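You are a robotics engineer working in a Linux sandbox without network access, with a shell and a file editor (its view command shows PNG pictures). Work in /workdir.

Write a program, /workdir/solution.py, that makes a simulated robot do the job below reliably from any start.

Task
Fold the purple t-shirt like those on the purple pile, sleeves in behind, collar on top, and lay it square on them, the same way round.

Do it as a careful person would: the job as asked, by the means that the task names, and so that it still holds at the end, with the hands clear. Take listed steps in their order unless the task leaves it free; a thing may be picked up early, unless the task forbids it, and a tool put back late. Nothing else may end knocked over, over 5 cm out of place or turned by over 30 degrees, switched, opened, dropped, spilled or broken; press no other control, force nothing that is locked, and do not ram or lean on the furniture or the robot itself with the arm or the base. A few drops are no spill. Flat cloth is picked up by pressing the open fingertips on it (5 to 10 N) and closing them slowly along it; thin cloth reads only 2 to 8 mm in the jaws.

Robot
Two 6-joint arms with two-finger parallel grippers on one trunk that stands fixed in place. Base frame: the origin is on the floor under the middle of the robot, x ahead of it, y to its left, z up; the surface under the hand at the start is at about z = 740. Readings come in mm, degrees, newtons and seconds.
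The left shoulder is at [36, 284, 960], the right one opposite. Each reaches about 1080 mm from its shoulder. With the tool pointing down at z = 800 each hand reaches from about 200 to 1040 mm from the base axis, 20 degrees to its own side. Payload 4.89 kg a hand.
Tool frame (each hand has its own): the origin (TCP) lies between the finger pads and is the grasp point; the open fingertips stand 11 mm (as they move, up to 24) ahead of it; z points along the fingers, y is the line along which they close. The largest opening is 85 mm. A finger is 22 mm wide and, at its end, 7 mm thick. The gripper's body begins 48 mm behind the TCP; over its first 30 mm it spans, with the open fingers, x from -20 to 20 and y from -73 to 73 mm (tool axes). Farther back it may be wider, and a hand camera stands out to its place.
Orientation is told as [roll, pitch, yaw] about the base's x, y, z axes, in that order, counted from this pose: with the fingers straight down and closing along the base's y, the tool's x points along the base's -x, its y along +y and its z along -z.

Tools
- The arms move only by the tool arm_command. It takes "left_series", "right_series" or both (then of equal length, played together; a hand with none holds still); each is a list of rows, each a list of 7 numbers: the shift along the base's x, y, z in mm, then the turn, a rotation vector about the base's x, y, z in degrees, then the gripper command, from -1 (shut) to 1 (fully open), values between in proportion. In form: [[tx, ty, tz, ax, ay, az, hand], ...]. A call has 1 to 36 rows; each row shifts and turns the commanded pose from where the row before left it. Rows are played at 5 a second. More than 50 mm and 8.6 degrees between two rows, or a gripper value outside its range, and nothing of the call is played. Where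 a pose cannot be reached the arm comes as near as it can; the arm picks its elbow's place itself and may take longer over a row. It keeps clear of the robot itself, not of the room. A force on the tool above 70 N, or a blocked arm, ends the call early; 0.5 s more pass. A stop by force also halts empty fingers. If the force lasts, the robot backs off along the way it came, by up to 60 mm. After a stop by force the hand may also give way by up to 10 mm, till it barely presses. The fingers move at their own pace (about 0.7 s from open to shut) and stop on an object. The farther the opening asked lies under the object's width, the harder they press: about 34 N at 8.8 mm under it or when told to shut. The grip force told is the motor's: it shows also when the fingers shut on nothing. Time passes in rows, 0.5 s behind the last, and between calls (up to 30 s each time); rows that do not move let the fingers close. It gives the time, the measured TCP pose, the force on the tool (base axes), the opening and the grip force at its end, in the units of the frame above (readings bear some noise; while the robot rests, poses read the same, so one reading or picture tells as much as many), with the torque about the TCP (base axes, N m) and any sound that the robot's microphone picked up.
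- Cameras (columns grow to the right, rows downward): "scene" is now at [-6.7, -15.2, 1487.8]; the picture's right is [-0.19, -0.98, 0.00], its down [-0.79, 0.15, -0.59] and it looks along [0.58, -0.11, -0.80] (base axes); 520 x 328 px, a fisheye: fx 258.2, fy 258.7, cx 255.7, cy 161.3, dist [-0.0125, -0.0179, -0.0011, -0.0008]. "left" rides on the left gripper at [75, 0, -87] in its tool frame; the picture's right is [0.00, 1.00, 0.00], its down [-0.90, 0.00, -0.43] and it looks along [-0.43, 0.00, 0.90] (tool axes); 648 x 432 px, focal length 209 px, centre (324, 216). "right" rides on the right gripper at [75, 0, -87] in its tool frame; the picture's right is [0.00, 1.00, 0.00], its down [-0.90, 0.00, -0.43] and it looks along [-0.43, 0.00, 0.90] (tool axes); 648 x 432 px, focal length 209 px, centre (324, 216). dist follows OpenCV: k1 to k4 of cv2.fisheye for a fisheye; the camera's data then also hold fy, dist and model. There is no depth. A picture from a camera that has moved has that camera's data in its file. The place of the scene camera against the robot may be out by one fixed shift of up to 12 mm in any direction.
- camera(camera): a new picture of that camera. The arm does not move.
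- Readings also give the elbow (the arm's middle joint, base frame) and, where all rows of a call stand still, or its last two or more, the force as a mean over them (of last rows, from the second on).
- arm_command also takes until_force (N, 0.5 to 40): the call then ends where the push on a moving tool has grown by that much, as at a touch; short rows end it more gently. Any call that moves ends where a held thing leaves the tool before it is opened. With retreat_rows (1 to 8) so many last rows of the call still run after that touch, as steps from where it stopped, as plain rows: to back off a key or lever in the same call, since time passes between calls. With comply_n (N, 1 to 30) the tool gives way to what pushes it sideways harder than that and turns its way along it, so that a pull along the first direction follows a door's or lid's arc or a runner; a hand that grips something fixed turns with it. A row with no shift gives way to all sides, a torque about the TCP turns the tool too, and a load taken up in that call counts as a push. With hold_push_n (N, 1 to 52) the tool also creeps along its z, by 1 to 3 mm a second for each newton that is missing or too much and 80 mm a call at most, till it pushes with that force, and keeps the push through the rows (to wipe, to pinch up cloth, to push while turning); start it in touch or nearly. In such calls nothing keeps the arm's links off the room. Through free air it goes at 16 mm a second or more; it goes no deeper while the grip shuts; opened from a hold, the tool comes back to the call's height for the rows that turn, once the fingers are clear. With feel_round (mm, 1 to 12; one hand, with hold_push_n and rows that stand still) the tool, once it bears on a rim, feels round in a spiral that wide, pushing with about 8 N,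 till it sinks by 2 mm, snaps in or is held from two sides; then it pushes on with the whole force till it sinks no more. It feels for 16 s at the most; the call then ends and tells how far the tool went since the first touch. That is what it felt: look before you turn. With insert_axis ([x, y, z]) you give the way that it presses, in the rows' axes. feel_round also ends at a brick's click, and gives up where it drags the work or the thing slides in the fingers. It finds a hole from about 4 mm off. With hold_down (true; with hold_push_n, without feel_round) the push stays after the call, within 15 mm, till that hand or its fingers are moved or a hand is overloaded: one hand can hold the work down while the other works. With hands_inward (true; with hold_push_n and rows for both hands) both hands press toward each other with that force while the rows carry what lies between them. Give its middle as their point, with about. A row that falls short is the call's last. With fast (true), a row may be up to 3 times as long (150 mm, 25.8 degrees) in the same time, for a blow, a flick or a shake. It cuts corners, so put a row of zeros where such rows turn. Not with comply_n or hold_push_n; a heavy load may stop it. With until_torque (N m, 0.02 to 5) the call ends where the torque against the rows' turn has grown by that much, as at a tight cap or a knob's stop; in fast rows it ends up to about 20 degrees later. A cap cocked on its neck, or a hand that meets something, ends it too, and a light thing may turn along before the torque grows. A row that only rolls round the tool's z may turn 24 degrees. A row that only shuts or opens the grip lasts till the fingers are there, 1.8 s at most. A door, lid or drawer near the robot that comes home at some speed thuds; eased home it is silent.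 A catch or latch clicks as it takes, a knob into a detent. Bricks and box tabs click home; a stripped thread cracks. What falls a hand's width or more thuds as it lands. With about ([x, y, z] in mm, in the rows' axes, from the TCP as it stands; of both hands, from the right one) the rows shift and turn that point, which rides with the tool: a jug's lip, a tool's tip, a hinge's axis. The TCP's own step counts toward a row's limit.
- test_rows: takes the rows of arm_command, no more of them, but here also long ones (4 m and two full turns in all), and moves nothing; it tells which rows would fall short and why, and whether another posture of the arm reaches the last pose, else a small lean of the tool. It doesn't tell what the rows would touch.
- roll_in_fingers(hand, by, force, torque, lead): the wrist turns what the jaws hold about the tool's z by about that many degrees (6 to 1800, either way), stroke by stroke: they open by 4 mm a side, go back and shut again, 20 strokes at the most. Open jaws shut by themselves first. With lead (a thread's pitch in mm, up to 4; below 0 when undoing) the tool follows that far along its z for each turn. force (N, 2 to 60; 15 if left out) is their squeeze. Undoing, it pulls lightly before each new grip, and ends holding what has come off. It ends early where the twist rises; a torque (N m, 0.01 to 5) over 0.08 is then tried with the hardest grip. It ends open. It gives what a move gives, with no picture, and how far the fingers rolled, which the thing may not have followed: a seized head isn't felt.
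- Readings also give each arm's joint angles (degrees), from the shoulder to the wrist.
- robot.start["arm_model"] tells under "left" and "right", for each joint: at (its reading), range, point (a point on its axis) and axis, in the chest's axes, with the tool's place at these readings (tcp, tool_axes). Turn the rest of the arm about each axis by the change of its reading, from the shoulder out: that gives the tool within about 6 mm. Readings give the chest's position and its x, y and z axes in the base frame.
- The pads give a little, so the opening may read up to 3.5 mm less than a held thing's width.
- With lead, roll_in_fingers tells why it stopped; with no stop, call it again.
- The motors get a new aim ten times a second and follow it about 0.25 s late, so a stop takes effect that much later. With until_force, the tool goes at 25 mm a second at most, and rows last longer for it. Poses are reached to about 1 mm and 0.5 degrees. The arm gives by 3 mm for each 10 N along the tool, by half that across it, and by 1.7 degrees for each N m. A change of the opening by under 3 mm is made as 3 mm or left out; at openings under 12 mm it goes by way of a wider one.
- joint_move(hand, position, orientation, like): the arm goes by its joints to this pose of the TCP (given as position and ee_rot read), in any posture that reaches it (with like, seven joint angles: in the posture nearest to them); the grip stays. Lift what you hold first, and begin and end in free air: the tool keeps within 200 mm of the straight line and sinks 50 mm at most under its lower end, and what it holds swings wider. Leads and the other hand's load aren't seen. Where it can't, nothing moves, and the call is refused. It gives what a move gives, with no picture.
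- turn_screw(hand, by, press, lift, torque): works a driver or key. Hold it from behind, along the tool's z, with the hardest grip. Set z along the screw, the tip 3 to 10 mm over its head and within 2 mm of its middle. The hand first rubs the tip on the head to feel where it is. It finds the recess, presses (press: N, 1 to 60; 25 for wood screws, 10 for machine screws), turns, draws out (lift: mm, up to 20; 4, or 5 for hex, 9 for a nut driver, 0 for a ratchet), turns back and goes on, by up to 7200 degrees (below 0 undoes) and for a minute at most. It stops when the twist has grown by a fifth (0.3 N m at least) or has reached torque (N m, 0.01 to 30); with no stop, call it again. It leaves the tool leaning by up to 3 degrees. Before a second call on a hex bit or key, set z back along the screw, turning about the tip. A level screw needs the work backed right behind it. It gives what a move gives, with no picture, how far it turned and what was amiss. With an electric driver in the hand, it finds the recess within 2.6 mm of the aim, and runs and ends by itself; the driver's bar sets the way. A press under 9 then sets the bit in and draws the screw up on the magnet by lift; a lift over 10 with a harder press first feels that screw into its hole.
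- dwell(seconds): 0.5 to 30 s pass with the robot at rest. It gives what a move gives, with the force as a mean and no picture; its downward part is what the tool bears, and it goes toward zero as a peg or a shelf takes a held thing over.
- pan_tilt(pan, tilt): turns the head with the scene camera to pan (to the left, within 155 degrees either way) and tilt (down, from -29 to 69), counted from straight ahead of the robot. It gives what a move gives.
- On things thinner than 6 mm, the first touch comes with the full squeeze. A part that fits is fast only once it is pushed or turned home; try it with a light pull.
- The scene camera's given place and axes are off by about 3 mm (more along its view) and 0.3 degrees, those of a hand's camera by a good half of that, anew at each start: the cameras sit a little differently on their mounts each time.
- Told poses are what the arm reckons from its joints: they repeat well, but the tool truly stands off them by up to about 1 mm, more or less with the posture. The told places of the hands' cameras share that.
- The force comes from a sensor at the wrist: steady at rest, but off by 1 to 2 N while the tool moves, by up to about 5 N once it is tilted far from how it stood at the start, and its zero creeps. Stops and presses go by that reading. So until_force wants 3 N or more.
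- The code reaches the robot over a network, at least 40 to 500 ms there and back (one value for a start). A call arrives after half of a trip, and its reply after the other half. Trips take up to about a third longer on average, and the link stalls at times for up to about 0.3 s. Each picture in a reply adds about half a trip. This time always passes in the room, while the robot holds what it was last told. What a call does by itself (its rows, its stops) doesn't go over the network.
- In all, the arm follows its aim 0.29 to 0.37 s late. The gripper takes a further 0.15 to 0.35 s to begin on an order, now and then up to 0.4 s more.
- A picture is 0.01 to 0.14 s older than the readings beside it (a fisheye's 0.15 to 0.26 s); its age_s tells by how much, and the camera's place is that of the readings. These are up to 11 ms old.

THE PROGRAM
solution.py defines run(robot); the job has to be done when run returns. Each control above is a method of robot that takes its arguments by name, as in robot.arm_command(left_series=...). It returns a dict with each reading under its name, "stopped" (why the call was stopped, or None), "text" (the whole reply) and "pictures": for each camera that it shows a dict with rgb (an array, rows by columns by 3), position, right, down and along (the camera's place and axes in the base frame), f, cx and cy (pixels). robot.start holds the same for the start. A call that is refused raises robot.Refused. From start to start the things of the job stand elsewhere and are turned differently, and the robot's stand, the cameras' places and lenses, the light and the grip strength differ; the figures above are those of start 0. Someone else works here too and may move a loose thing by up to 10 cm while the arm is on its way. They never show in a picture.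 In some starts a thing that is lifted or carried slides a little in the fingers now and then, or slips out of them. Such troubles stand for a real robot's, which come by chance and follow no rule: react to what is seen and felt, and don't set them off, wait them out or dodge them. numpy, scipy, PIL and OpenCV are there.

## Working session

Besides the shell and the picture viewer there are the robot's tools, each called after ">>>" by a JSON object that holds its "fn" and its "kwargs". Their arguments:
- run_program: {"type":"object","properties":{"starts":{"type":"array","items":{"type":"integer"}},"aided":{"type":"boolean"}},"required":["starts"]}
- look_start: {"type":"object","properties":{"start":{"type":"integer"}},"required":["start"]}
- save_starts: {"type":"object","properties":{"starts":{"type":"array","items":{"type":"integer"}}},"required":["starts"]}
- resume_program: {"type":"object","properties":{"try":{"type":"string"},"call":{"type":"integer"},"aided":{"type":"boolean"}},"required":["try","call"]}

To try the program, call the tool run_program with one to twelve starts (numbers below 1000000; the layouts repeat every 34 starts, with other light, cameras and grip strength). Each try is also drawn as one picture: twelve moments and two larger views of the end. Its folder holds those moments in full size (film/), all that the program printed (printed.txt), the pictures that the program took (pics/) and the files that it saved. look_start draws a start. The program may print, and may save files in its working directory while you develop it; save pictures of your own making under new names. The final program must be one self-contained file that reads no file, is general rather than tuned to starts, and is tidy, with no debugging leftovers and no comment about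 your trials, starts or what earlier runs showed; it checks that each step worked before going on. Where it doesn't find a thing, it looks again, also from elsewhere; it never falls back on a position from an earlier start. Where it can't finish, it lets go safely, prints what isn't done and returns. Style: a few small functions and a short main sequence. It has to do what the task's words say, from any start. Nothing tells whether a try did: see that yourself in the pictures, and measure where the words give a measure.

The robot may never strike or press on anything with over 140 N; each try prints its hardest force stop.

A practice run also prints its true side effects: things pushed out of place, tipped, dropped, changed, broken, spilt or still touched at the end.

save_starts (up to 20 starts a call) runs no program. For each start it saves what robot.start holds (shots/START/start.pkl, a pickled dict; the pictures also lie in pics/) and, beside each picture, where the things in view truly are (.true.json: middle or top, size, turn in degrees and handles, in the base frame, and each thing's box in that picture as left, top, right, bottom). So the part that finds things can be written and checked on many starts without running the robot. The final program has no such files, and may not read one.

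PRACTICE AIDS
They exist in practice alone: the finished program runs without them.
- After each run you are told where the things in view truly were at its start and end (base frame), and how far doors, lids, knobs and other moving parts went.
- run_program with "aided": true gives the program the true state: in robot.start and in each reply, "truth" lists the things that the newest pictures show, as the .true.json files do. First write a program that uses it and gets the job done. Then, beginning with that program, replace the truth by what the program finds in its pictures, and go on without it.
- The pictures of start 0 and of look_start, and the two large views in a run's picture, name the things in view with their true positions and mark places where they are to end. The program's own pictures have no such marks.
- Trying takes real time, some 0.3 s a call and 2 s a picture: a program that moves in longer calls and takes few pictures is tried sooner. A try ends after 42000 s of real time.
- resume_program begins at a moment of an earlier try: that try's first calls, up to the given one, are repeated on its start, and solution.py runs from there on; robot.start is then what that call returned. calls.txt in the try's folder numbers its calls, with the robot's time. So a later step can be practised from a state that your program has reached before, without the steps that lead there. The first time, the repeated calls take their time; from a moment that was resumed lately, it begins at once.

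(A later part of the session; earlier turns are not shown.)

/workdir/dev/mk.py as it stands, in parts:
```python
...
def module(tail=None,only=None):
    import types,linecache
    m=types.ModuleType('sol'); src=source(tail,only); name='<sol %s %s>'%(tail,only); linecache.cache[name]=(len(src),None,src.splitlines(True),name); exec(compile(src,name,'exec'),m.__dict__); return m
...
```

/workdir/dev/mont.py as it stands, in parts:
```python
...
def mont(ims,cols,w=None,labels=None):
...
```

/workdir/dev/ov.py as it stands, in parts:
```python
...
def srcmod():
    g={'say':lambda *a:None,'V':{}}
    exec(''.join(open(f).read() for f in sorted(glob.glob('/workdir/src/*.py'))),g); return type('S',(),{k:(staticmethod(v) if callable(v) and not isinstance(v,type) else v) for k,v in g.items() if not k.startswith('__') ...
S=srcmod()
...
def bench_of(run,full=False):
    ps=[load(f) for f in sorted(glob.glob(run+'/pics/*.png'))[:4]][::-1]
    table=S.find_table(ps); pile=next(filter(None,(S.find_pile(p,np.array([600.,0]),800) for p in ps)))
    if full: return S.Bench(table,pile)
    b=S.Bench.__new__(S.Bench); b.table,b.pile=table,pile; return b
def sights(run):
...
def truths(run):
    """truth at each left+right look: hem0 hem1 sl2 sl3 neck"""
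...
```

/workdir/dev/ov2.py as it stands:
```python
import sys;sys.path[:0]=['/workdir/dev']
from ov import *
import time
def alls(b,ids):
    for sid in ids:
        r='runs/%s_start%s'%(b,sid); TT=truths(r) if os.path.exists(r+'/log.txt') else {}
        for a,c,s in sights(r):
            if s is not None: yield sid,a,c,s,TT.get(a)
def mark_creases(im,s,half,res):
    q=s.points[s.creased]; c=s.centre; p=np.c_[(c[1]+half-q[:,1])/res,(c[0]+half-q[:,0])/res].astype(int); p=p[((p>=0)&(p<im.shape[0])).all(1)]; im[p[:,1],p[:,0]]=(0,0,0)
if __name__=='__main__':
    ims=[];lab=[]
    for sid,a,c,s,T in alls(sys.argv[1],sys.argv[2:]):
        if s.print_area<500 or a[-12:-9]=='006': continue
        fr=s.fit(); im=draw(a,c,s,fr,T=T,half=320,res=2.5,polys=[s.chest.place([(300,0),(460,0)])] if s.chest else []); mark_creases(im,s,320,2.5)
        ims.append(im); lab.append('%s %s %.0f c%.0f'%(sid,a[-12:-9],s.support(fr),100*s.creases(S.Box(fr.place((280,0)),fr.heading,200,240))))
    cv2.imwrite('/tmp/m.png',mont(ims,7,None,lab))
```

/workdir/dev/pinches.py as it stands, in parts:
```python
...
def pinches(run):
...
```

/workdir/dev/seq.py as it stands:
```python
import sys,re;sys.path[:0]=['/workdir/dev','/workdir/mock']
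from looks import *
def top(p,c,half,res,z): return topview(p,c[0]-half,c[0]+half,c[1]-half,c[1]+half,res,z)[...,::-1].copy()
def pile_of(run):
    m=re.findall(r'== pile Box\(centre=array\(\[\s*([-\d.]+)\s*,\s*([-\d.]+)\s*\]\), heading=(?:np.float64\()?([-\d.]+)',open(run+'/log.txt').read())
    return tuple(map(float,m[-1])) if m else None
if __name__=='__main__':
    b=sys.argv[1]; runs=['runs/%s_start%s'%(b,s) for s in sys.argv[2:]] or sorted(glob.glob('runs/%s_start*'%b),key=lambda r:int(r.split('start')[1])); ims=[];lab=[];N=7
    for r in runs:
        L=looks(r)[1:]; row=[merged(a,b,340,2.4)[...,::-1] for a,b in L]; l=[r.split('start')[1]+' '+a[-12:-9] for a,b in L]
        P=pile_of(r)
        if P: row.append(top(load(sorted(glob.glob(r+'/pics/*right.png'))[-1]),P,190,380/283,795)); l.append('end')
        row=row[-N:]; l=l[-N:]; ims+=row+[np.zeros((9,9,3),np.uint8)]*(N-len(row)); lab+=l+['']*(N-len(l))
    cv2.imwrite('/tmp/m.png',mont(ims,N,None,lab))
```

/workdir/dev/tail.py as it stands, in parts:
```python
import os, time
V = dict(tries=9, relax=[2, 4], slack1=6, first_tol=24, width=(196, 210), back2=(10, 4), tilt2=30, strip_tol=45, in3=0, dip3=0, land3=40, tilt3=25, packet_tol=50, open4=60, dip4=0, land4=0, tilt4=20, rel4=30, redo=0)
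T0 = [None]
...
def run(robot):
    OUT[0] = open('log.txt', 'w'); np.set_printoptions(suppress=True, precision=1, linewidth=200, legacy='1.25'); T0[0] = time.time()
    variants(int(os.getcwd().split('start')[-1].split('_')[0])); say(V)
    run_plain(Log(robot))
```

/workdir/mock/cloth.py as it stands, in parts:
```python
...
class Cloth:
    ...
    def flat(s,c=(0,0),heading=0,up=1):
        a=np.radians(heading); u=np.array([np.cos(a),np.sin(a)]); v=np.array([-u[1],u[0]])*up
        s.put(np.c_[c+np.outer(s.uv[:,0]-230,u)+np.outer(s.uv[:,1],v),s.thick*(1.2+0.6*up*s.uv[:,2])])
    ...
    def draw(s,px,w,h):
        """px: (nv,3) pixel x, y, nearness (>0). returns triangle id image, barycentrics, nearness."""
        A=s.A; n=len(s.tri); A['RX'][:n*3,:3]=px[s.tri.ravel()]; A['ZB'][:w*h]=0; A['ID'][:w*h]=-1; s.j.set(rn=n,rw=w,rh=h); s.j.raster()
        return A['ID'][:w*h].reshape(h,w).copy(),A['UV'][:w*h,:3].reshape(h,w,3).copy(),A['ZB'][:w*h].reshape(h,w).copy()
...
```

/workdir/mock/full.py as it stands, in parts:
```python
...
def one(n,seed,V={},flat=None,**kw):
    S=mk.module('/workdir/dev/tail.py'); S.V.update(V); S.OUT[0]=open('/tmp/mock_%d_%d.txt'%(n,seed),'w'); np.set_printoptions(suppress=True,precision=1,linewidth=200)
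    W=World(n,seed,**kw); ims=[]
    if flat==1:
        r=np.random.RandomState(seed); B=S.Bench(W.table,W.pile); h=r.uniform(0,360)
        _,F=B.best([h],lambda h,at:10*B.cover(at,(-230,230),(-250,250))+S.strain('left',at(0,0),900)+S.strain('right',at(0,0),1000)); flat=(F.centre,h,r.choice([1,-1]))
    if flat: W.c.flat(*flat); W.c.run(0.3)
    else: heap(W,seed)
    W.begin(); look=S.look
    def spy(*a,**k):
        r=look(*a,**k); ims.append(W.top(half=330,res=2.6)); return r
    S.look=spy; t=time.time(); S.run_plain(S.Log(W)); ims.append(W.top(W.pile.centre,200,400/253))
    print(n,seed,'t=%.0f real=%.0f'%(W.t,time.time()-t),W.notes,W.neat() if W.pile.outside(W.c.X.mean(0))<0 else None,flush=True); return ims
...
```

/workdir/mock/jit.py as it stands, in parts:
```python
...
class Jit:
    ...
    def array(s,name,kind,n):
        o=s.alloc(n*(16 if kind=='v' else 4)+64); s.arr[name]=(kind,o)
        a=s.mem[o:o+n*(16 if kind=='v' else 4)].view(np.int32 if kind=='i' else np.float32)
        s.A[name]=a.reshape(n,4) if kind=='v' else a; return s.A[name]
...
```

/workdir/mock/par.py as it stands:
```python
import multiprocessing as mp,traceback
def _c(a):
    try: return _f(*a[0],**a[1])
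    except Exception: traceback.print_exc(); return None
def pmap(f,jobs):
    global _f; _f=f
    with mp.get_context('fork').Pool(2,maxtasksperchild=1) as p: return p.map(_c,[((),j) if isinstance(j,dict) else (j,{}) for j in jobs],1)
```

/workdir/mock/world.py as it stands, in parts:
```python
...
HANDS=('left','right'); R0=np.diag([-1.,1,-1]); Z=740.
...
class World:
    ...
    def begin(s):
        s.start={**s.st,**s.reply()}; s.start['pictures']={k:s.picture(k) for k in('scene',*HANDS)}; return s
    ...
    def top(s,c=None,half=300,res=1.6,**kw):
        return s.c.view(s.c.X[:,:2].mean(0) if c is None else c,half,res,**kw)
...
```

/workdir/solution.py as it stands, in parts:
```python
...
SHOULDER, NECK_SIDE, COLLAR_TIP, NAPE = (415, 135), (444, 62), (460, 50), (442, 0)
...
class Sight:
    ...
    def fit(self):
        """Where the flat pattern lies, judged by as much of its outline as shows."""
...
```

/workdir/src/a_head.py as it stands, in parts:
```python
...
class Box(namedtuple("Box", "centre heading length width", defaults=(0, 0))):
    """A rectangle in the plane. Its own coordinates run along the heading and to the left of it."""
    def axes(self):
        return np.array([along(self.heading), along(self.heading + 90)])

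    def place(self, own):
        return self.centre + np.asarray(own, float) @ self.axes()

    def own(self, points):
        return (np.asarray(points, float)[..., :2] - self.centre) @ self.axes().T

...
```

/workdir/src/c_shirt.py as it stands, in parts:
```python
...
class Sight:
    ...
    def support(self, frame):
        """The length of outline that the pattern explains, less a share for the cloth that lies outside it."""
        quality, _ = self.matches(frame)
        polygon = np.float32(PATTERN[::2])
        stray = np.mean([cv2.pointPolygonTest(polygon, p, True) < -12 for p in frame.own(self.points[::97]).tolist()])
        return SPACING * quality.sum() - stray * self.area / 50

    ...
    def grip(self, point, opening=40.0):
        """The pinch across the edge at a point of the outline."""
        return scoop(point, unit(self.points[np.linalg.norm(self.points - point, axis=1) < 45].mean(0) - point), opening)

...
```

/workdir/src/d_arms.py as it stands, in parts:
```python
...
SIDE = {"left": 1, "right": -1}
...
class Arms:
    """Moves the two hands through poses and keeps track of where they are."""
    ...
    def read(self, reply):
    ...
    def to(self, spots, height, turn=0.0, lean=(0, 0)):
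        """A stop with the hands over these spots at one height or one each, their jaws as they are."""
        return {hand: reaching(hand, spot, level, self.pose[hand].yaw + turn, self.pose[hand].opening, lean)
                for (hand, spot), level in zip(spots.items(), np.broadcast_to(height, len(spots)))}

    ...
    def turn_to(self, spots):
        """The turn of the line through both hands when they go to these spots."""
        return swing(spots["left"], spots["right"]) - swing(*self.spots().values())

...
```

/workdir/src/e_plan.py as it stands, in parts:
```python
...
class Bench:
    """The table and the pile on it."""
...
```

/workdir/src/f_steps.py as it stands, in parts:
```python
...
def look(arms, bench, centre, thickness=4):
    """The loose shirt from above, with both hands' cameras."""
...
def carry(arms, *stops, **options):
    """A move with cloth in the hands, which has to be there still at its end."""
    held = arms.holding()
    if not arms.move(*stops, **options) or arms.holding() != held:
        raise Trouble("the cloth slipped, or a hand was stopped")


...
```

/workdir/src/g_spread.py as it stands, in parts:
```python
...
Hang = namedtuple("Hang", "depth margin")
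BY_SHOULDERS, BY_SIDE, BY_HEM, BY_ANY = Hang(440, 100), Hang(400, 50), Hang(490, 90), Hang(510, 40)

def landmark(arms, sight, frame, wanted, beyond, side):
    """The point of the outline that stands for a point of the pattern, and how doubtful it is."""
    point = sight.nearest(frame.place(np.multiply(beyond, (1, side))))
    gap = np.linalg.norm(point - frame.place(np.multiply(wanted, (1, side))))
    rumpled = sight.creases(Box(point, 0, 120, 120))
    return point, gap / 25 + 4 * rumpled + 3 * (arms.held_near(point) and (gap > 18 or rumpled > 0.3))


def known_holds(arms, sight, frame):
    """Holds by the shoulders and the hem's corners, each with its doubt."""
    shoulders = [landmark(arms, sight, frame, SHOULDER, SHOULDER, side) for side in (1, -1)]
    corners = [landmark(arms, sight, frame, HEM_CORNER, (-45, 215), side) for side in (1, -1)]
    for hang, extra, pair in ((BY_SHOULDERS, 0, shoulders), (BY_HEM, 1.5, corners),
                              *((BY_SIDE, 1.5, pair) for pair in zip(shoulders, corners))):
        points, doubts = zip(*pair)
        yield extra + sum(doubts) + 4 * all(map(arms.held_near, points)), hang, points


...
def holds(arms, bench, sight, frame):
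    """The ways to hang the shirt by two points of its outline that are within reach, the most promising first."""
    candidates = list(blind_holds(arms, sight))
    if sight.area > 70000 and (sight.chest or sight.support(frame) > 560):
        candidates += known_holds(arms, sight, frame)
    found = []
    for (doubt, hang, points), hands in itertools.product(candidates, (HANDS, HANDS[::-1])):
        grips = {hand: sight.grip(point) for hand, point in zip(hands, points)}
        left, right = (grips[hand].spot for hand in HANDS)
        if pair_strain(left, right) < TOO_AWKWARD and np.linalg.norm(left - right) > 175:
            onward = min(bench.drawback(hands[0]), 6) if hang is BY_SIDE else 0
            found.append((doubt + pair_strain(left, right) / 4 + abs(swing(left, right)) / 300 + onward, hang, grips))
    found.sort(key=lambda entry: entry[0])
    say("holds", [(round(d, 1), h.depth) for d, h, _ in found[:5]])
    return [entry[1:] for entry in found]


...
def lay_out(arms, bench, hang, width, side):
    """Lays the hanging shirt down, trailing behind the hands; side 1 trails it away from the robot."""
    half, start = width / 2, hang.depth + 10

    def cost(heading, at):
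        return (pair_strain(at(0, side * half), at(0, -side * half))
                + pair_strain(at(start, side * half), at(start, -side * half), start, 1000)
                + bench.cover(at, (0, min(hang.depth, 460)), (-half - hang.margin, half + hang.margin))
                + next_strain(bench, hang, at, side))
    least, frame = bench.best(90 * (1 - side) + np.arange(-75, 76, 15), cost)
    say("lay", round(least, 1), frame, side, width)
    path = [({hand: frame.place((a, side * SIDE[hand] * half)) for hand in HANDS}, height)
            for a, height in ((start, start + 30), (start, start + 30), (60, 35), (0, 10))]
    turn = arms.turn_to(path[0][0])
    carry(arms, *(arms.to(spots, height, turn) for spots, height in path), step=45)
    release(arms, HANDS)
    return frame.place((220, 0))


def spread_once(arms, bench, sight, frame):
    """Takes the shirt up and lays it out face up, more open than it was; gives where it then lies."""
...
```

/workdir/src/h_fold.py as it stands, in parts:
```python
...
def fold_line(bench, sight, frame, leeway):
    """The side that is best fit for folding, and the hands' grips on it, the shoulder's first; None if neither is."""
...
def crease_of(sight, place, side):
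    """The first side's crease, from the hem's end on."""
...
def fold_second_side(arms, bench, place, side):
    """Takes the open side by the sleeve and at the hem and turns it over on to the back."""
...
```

View /tmp/m.png

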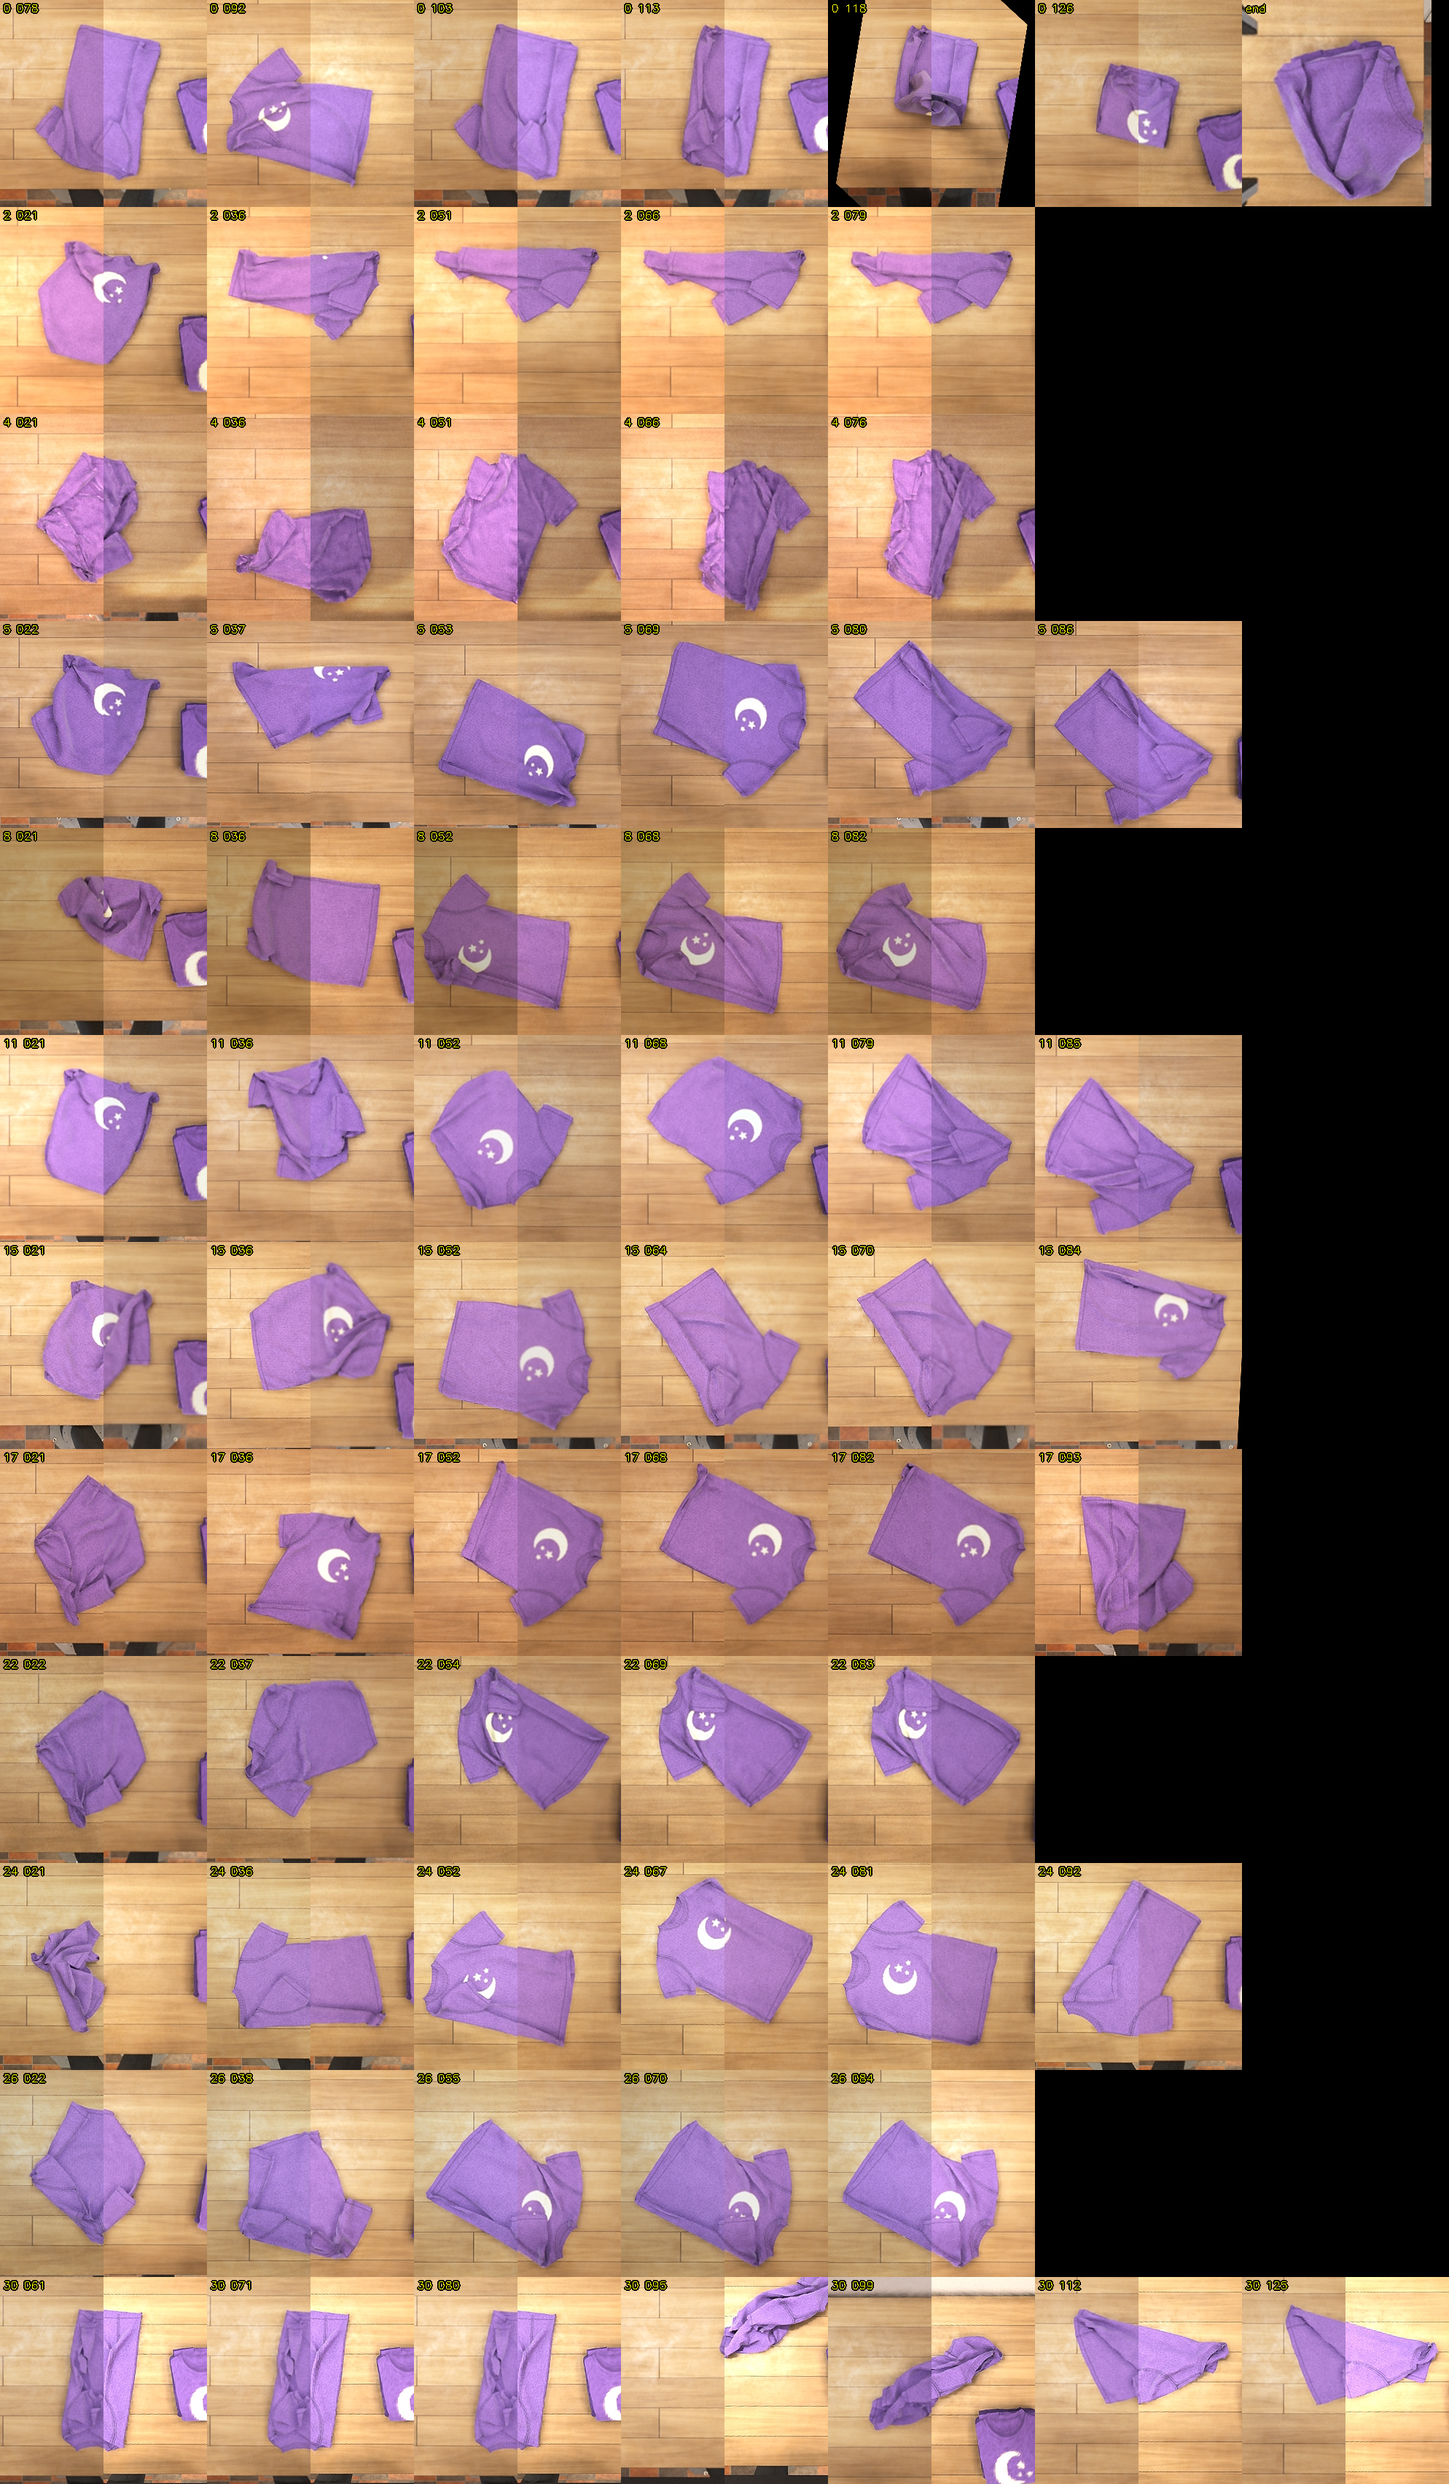

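```bash
cd /workdir; cat > dev/ov3.py <<'E'
import sys;sys.path[:0]=['/workdir/dev']
from ov2 import *
import types
def decide(b,sid):
    r='runs/%s_start%s'%(b,sid); B=bench_of(r,True); P=PN.pinches(r); TT=truths(r); out=[]
    for a,c,s in sights(r):
        if s is None: continue
        fr=s.fit(); said=[]; S.holds.__globals__['say']=lambda *x:said.append(x)
        arms=types.SimpleNamespace(held_near=lambda p:False)
        line=S.fold_line(B,s,fr,1.0); H=S.holds(arms,B,s,fr)
        g=line[1] if line else H[0][1] if H else {}
        im=draw(a,c,s,fr if s.area>70000 else None,[q.spot for q in g.values()],half=320,res=2.5,polys=[[q.spot-q.inward*20,q.spot+q.inward*20] for q in g.values()],T=TT.get(a))
        f=[x[2].max() for x in said if x[0]=='side']
        out.append((im,'%s %s %s %s s%.0f'%(sid,a[-12:-9],'FOLD' if line else H[0][0].depth if H else '-',' '.join('%.1f'%x for x in f),s.support(fr))))
        print(sid,a[-12:-9],*[x[1:] for x in said if x[0]=='side'])
    return out
if __name__=='__main__':
    from par import pmap
    np.set_printoptions(suppress=True,precision=1,linewidth=200,legacy='1.25')
    R=pmap(decide,[(sys.argv[1],s) for s in sys.argv[2:]]); N=7; ims=[];lab=[]
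    for r in R:
        r=(r or [])[:N]; ims+=[x[0] for x in r]+[np.zeros((9,9,3),np.uint8)]*(N-len(r)); lab+=[x[1] for x in r]+['']*(N-len(r))
    cv2.imwrite('/tmp/m.png',mont(ims,N,None,lab))
E
rm -f /tmp/m.png; time python3 dev/ov3.py 012 0 2 5 8 11 15 | grep array
```

```text
0 092 (1, array([0.2, 0. , 0.8, 1.2, 2.8, 1.5])) (-1, array([0. , 0. , 0.6, 1.2, 2.3, 1.5]))
5 053 (1, array([0.42, 0.  , 1.19, 0.33, 1.67, 1.38])) (-1, array([1.02, 0.06, 1.39, 0.33, 3.23, 1.38]))
5 069 (1, array([0.  , 0.  , 0.36, 0.05, 0.06, 0.02])) (-1, array([0.  , 0.  , 0.26, 0.05, 0.01, 0.02]))
8 052 (1, array([0.95, 0.  , 1.07, 1.62, 3.63, 1.21])) (-1, array([1.22, 0.  , 2.2 , 1.62, 0.  , 1.21]))
8 068 (1, array([1.27, 0.  , 0.33, 0.9 , 4.64, 3.37])) (-1, array([0.82, 0.  , 0.79, 0.9 , 3.87, 3.37]))
8 082 (1, array([1.8 , 0.  , 1.37, 1.43, 4.38, 2.42])) (-1, array([1.12, 0.51, 0.41, 1.43, 2.18, 2.42]))
11 052 (1, array([0.  , 0.5 , 2.  , 0.47, 0.  , 0.71])) (-1, array([0.  , 1.09, 3.01, 0.47, 0.8 , 0.71]))
11 068 (1, array([0.  , 1.12, 1.42, 0.27, 0.23, 0.07])) (-1, array([0.  , 0.45, 0.44, 0.27, 0.  , 0.07]))
15 036 (1, array([2.86, 1.25, 1.48, 0.21, 1.55, 2.35])) (-1, array([1.43, 0.  , 1.03, 0.21, 6.83, 2.35]))
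15 052 (1, array([0.  , 0.  , 0.51, 0.76, 0.  , 0.01])) (-1, array([0.  , 0.  , 0.77, 0.76, 0.12, 0.01]))
15 084 (1, array([1.38, 0.  , 1.14, 0.61, 4.21, 1.62])) (-1, array([0.  , 0.  , 0.26, 0.61, 0.22, 1.62]))
real	0m16.963s
user	0m30.471s
sys	0m0.887s
```

View /tmp/m.png

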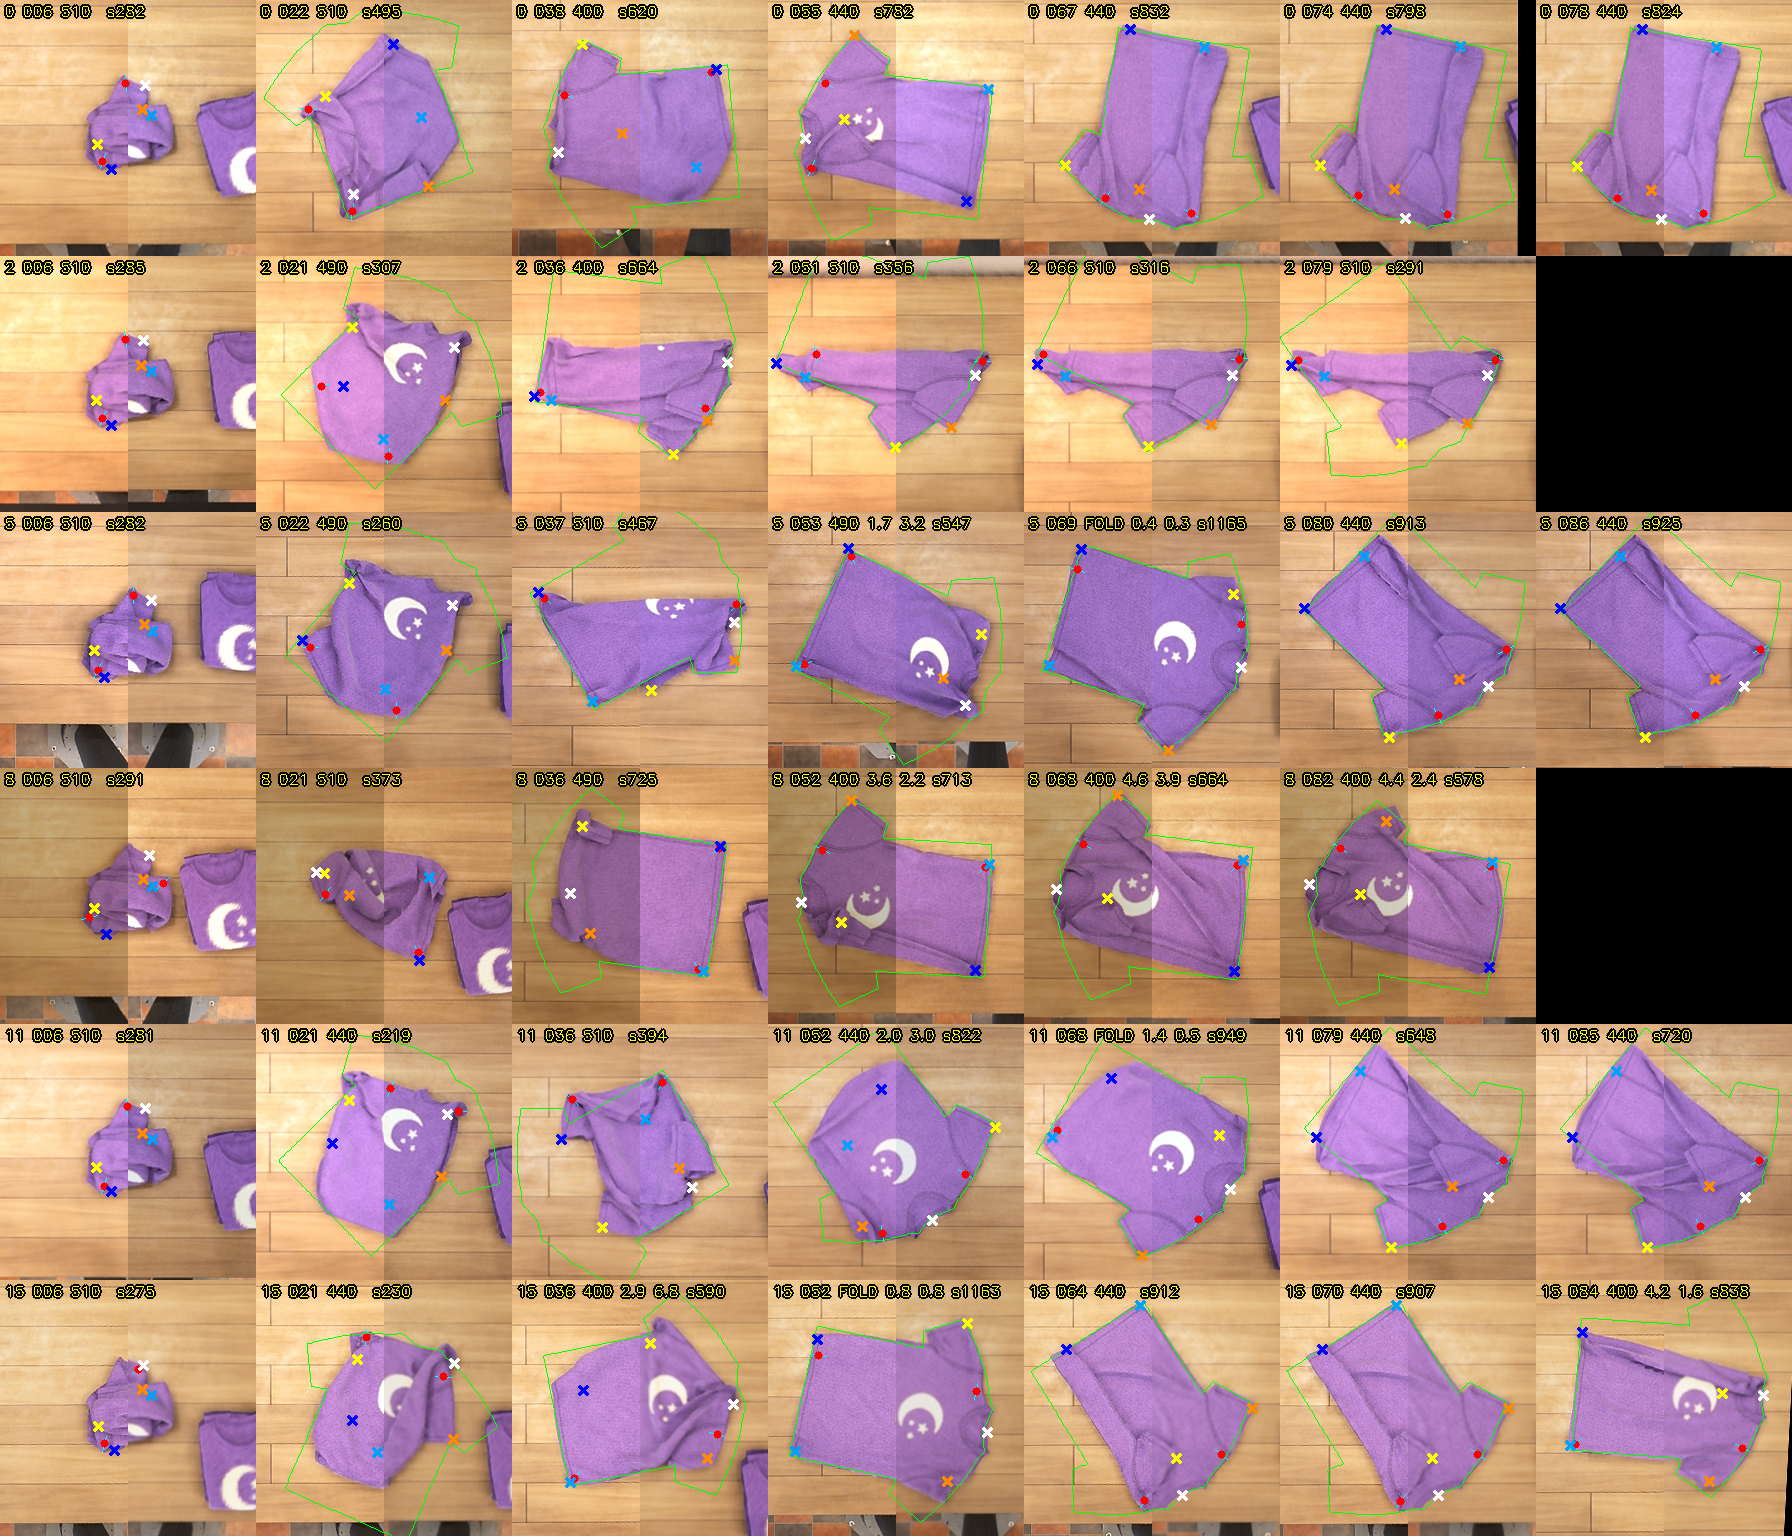

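```bash
cd /workdir; python3 - <<'E'
s=open('src/g_spread.py').read()
s=s.replace('''    path = [({hand: frame.place((a, side * SIDE[hand] * half)) for hand in HANDS}, height)
            for a, height in ((start, start + 30), (start, start + 30), (60, 35), (0, 10))]
    turn = arms.turn_to(path[0][0])
    carry(arms, *(arms.to(spots, height, turn) for spots, height in path), step=45)
''','''    path = [({hand: frame.place((a, side * SIDE[hand] * half)) for hand in HANDS}, height, lean)
            for a, height, lean in ((start, start + 30, 0), (start, start + 30, 0), *V["landing"])]
    turn = arms.turn_to(path[0][0])
    carry(arms, *(arms.to(spots, height, turn, -lean * frame.axes()[0]) for spots, height, lean in path), step=45)
''')
s=s.replace("landmark(arms, sight, frame, SHOULDER, SHOULDER, side)",'landmark(arms, sight, frame, V["shoulder"], V["shoulder"], side)')
s=s.replace("grips = {hand: sight.grip(point) for hand, point in zip(hands, points)}",'grips = {hand: sight.grip(point, V["open_s"] if hang is BY_SHOULDERS else 40) for hand, point in zip(hands, points)}')
open('src/g_spread.py','w').write(s)
s=open('dev/tail.py').read()
s=s.replace("V = dict(tries=9,","V = dict(landing=((60, 35, 0), (0, 10, 0)), shoulder=(439, 135), open_s=40, tries=9,")
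open('dev/tail.py','w').write(s)
E
cat > /tmp/r2.py <<'E'
import sys;sys.path.insert(0,'/workdir/mock')
from full import *
def sh(V,up,**kw):
    S=mk.module('/workdir/dev/tail.py'); S.V.update(V); W=World(0,1,**kw); W.c.flat((620,250),180,up); W.c.run(.3); W.begin()
    A=S.Arms(W); A.pan=0; B=S.Bench(W.table,W.pile); s=S.look(A,B,np.array([620.,250])); S.spread_once(A,B,s,s.fit()); print(V,up,W.notes); return W.top(half=330,res=2.2)
L0=((60, 35, 0), (0, 10, 0)); L1=((90,70,15),(-10,48,35),(0,12,35))
J=[dict(V=dict(landing=l,shoulder=p,open_s=o),up=up) for up in(1,-1) for p,o in(((439,135),40),((446,118),30),((452,100),30)) for l in(L0,L1)]
cv2.imwrite('/tmp/m.png',mont(pmap(sh,J),6))
E
rm -f /tmp/m.png; time python3 /tmp/r2.py
```

```text
{'landing': ((60, 35, 0), (0, 10, 0)), 'shoulder': (439, 135), 'open_s': 40} 1 []
{'landing': ((90, 70, 15), (-10, 48, 35), (0, 12, 35)), 'shoulder': (439, 135), 'open_s': 40} 1 []
{'landing': ((60, 35, 0), (0, 10, 0)), 'shoulder': (446, 118), 'open_s': 30} 1 []
{'landing': ((90, 70, 15), (-10, 48, 35), (0, 12, 35)), 'shoulder': (446, 118), 'open_s': 30} 1 []
{'landing': ((60, 35, 0), (0, 10, 0)), 'shoulder': (452, 100), 'open_s': 30} 1 []
{'landing': ((90, 70, 15), (-10, 48, 35), (0, 12, 35)), 'shoulder': (452, 100), 'open_s': 30} 1 []
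{'landing': ((60, 35, 0), (0, 10, 0)), 'shoulder': (439, 135), 'open_s': 40} -1 []
{'landing': ((90, 70, 15), (-10, 48, 35), (0, 12, 35)), 'shoulder': (439, 135), 'open_s': 40} -1 []
{'landing': ((60, 35, 0), (0, 10, 0)), 'shoulder': (446, 118), 'open_s': 30} -1 []
{'landing': ((90, 70, 15), (-10, 48, 35), (0, 12, 35)), 'shoulder': (446, 118), 'open_s': 30} -1 []
{'landing': ((60, 35, 0), (0, 10, 0)), 'shoulder': (452, 100), 'open_s': 30} -1 []
{'landing': ((90, 70, 15), (-10, 48, 35), (0, 12, 35)), 'shoulder': (452, 100), 'open_s': 30} -1 []
real	1m31.681s
user	2m55.655s
sys	0m1.939s
```

View /tmp/m.png

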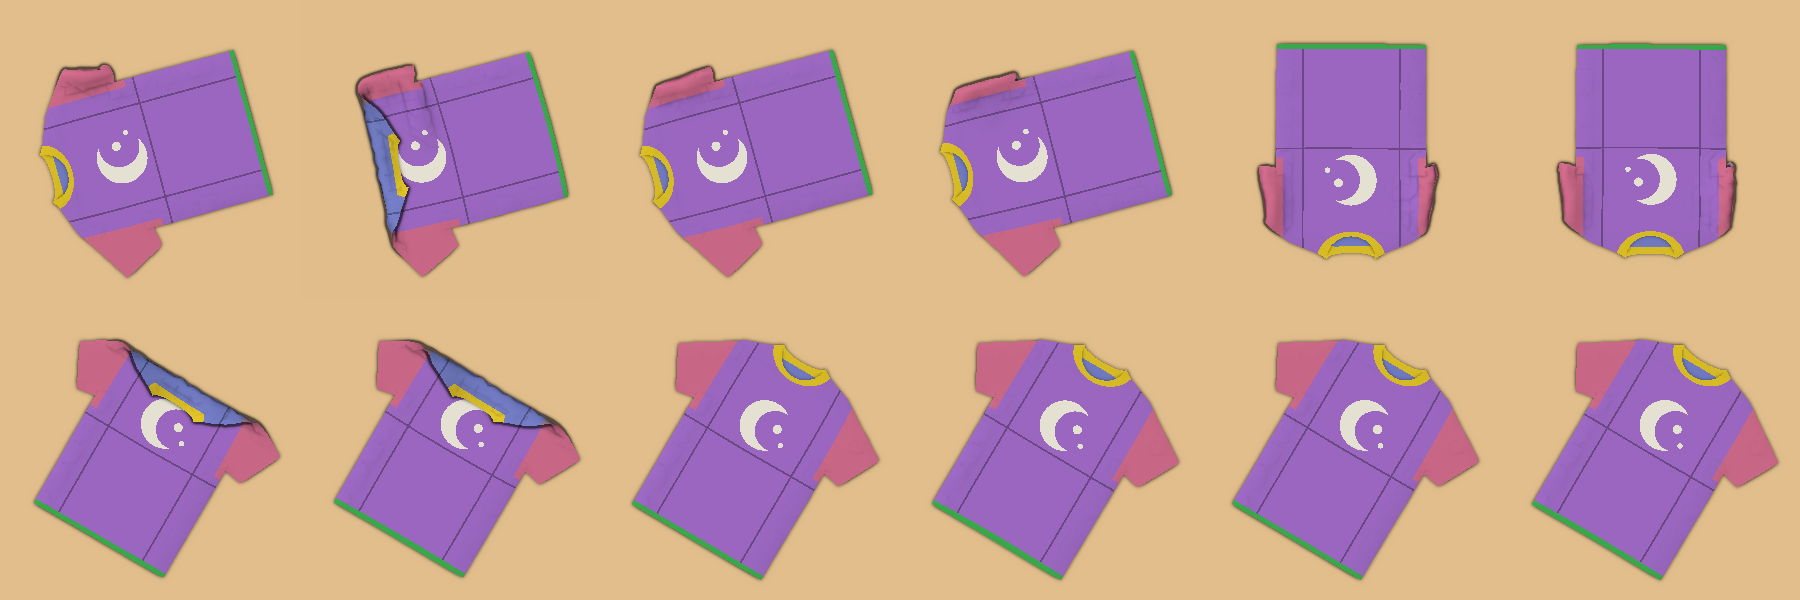

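```bash
cd /workdir; python3 - <<'E'
s=open('src/g_spread.py').read()
s=s.replace('''    path = [({hand: frame.place((a, side * SIDE[hand] * half)) for hand in HANDS}, height, lean)
            for a, height, lean in ((start, start + 30, 0), (start, start + 30, 0), *V["landing"])]
    turn = arms.turn_to(path[0][0])
    carry(arms, *(arms.to(spots, height, turn, -lean * frame.axes()[0]) for spots, height, lean in path), step=45)
''','''    path = [({hand: frame.place((a, side * SIDE[hand] * half)) for hand in HANDS}, height)
            for a, height in ((start, start + 30), (start, start + 30), (60, 35), (0, 10))]
    turn = arms.turn_to(path[0][0])
    carry(arms, *(arms.to(spots, height, turn) for spots, height in path), step=45)
''').replace("Hang(440, 100)","Hang(455, 110)")
open('src/g_spread.py','w').write(s)
s=open('dev/tail.py').read()
s=s.replace("landing=((60, 35, 0), (0, 10, 0)), shoulder=(439, 135), open_s=40,","shoulder=(448, 112), open_s=30,")
open('dev/tail.py','w').write(s)
s=open('dev/ov.py').read()
s=s.replace("g={'say':lambda *a:None,'V':{}}","g={'say':lambda *a:None,'V':eval(re.search(r'^V = (.*)',open('/workdir/dev/tail.py').read(),re.M)[1])}")
open('dev/ov.py','w').write(s)
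E
cat > /tmp/r3.py <<'E'
import sys;sys.path[:0]=['/workdir/dev']
from ov2 import *
np.set_printoptions(suppress=True,precision=1,linewidth=200,legacy='1.25')
G=S.holds.__globals__; G['say']=print; ims=[];lab=[]
class Stop(Exception): pass
for sid,n,c,h,side in((0,'067',(746,-24),170,1),(0,'103',(746,-24),170,1),(5,'080',(788,349),230,1),(11,'079',(777,343),230,1),(15,'064',(817,350),210,-1),(24,'092',(783,-40),150,-1),(30,'',(736,-27),170,1),(17,'093',(765,193),190,-1)):
    r='runs/012_start%d'%sid; L=sights(r); a,b,s=[x for x in L if x[0][-12:-9]==n][0] if n else L[3]
    pl=S.Box(np.array(c,float),h); side=1 if pl.own(s.centre)[1]>0 else -1; got=[]
    G['look']=lambda *x:s
    def pinch(arms,g,*x,**k): got.extend(g.values()); raise Stop
    G['pinch']=pinch; print('--',sid,n)
    try: S.fold_second_side(None,None,pl,side)
    except (Stop,S.Trouble) as e: print('   ',repr(e))
    try: cr=S.crease_of(s,pl,side); P=[cr.place([(0,0),(460,0)])]
    except S.Trouble: P=[]
    ims.append(draw(a,b,s,None,[q.spot for q in got],half=320,res=1.5,polys=P+[[q.spot-q.inward*q.opening/2,q.spot+q.inward*q.opening/2] for q in got]))
cv2.imwrite('/tmp/m.png',mont(ims,4))
E
rm -f /tmp/m.png; python3 /tmp/r3.py
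```

```text
-- 0 067
crease 0.001 105 bent 5.3
second: middle 102.0 neck [ 456. -102.] 0.89 seam 265 tip [ 357. -241.]
grips ('left', 'right') [ 350. -126.   24.  -49.] [341. 114.  24.  30.]
    Stop()
crease 0.001 105 bent 5.3
-- 0 103
crease 0.008 107 bent 2.7
second: middle 103.0 neck [ 452. -103.] 0.76 seam 272 tip [ 355. -243.]
grips ('left', 'right') [ 342. -126.   24.  -54.] [336. 113.  24.  35.]
    Stop()
crease 0.008 107 bent 2.7
-- 5 080
crease -0.003 102 bent 6.6
second: middle 94.0 neck [465. -94.] 0.91 seam 254 tip [ 357. -269.]
grips ('right', 'left') [ 356. -154.   24.  -47.] [350. 114.  24.  28.]
    Stop()
crease -0.003 102 bent 6.6
-- 11 079
crease -0.014 106 bent 3.7
second: middle 103.0 neck [ 459. -103.] 0.96 seam 245 tip [ 357. -254.]
grips ('right', 'left') [ 352. -138.   24.  -27.] [345. 114.  24.   8.]
    Stop()
crease -0.014 106 bent 3.7
-- 15 064
crease 0.011 -109 bent 3.5
second: middle 106.0 neck [459. 106.] 0.96 seam 260 tip [359. 258.]
grips ('right', 'left') [356. 141.  24.  39.] [ 346. -113.   24.  -20.]
    Stop()
crease 0.011 -109 bent 3.5
-- 24 092
crease -0.001 -108 bent 0.9
second: middle 98.0 neck [473.  98.] 0.91 seam 260 tip [350. 253.]
grips ('left', 'right') [362. 143.  24.  53.] [ 360. -120.   24.  -34.]
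    Stop()
crease -0.001 -108 bent 0.9
-- 30 
crease 0.006 103 bent 0.7
second: middle 98.0 neck [447. -98.] 0.91 seam 253 tip [ 355. -244.]
grips ('left', 'right') [ 342. -134.   24.  -45.] [335. 119.  24.  26.]
    Stop()
crease 0.006 103 bent 0.7
-- 17 093
crease -0.028 -105 bent 1.1
second: middle 95.0 neck [425.  95.] 0.85 seam 187 tip [366. 223.]
    Trouble('the open side does not lie flat')
crease -0.028 -105 bent 1.1
```

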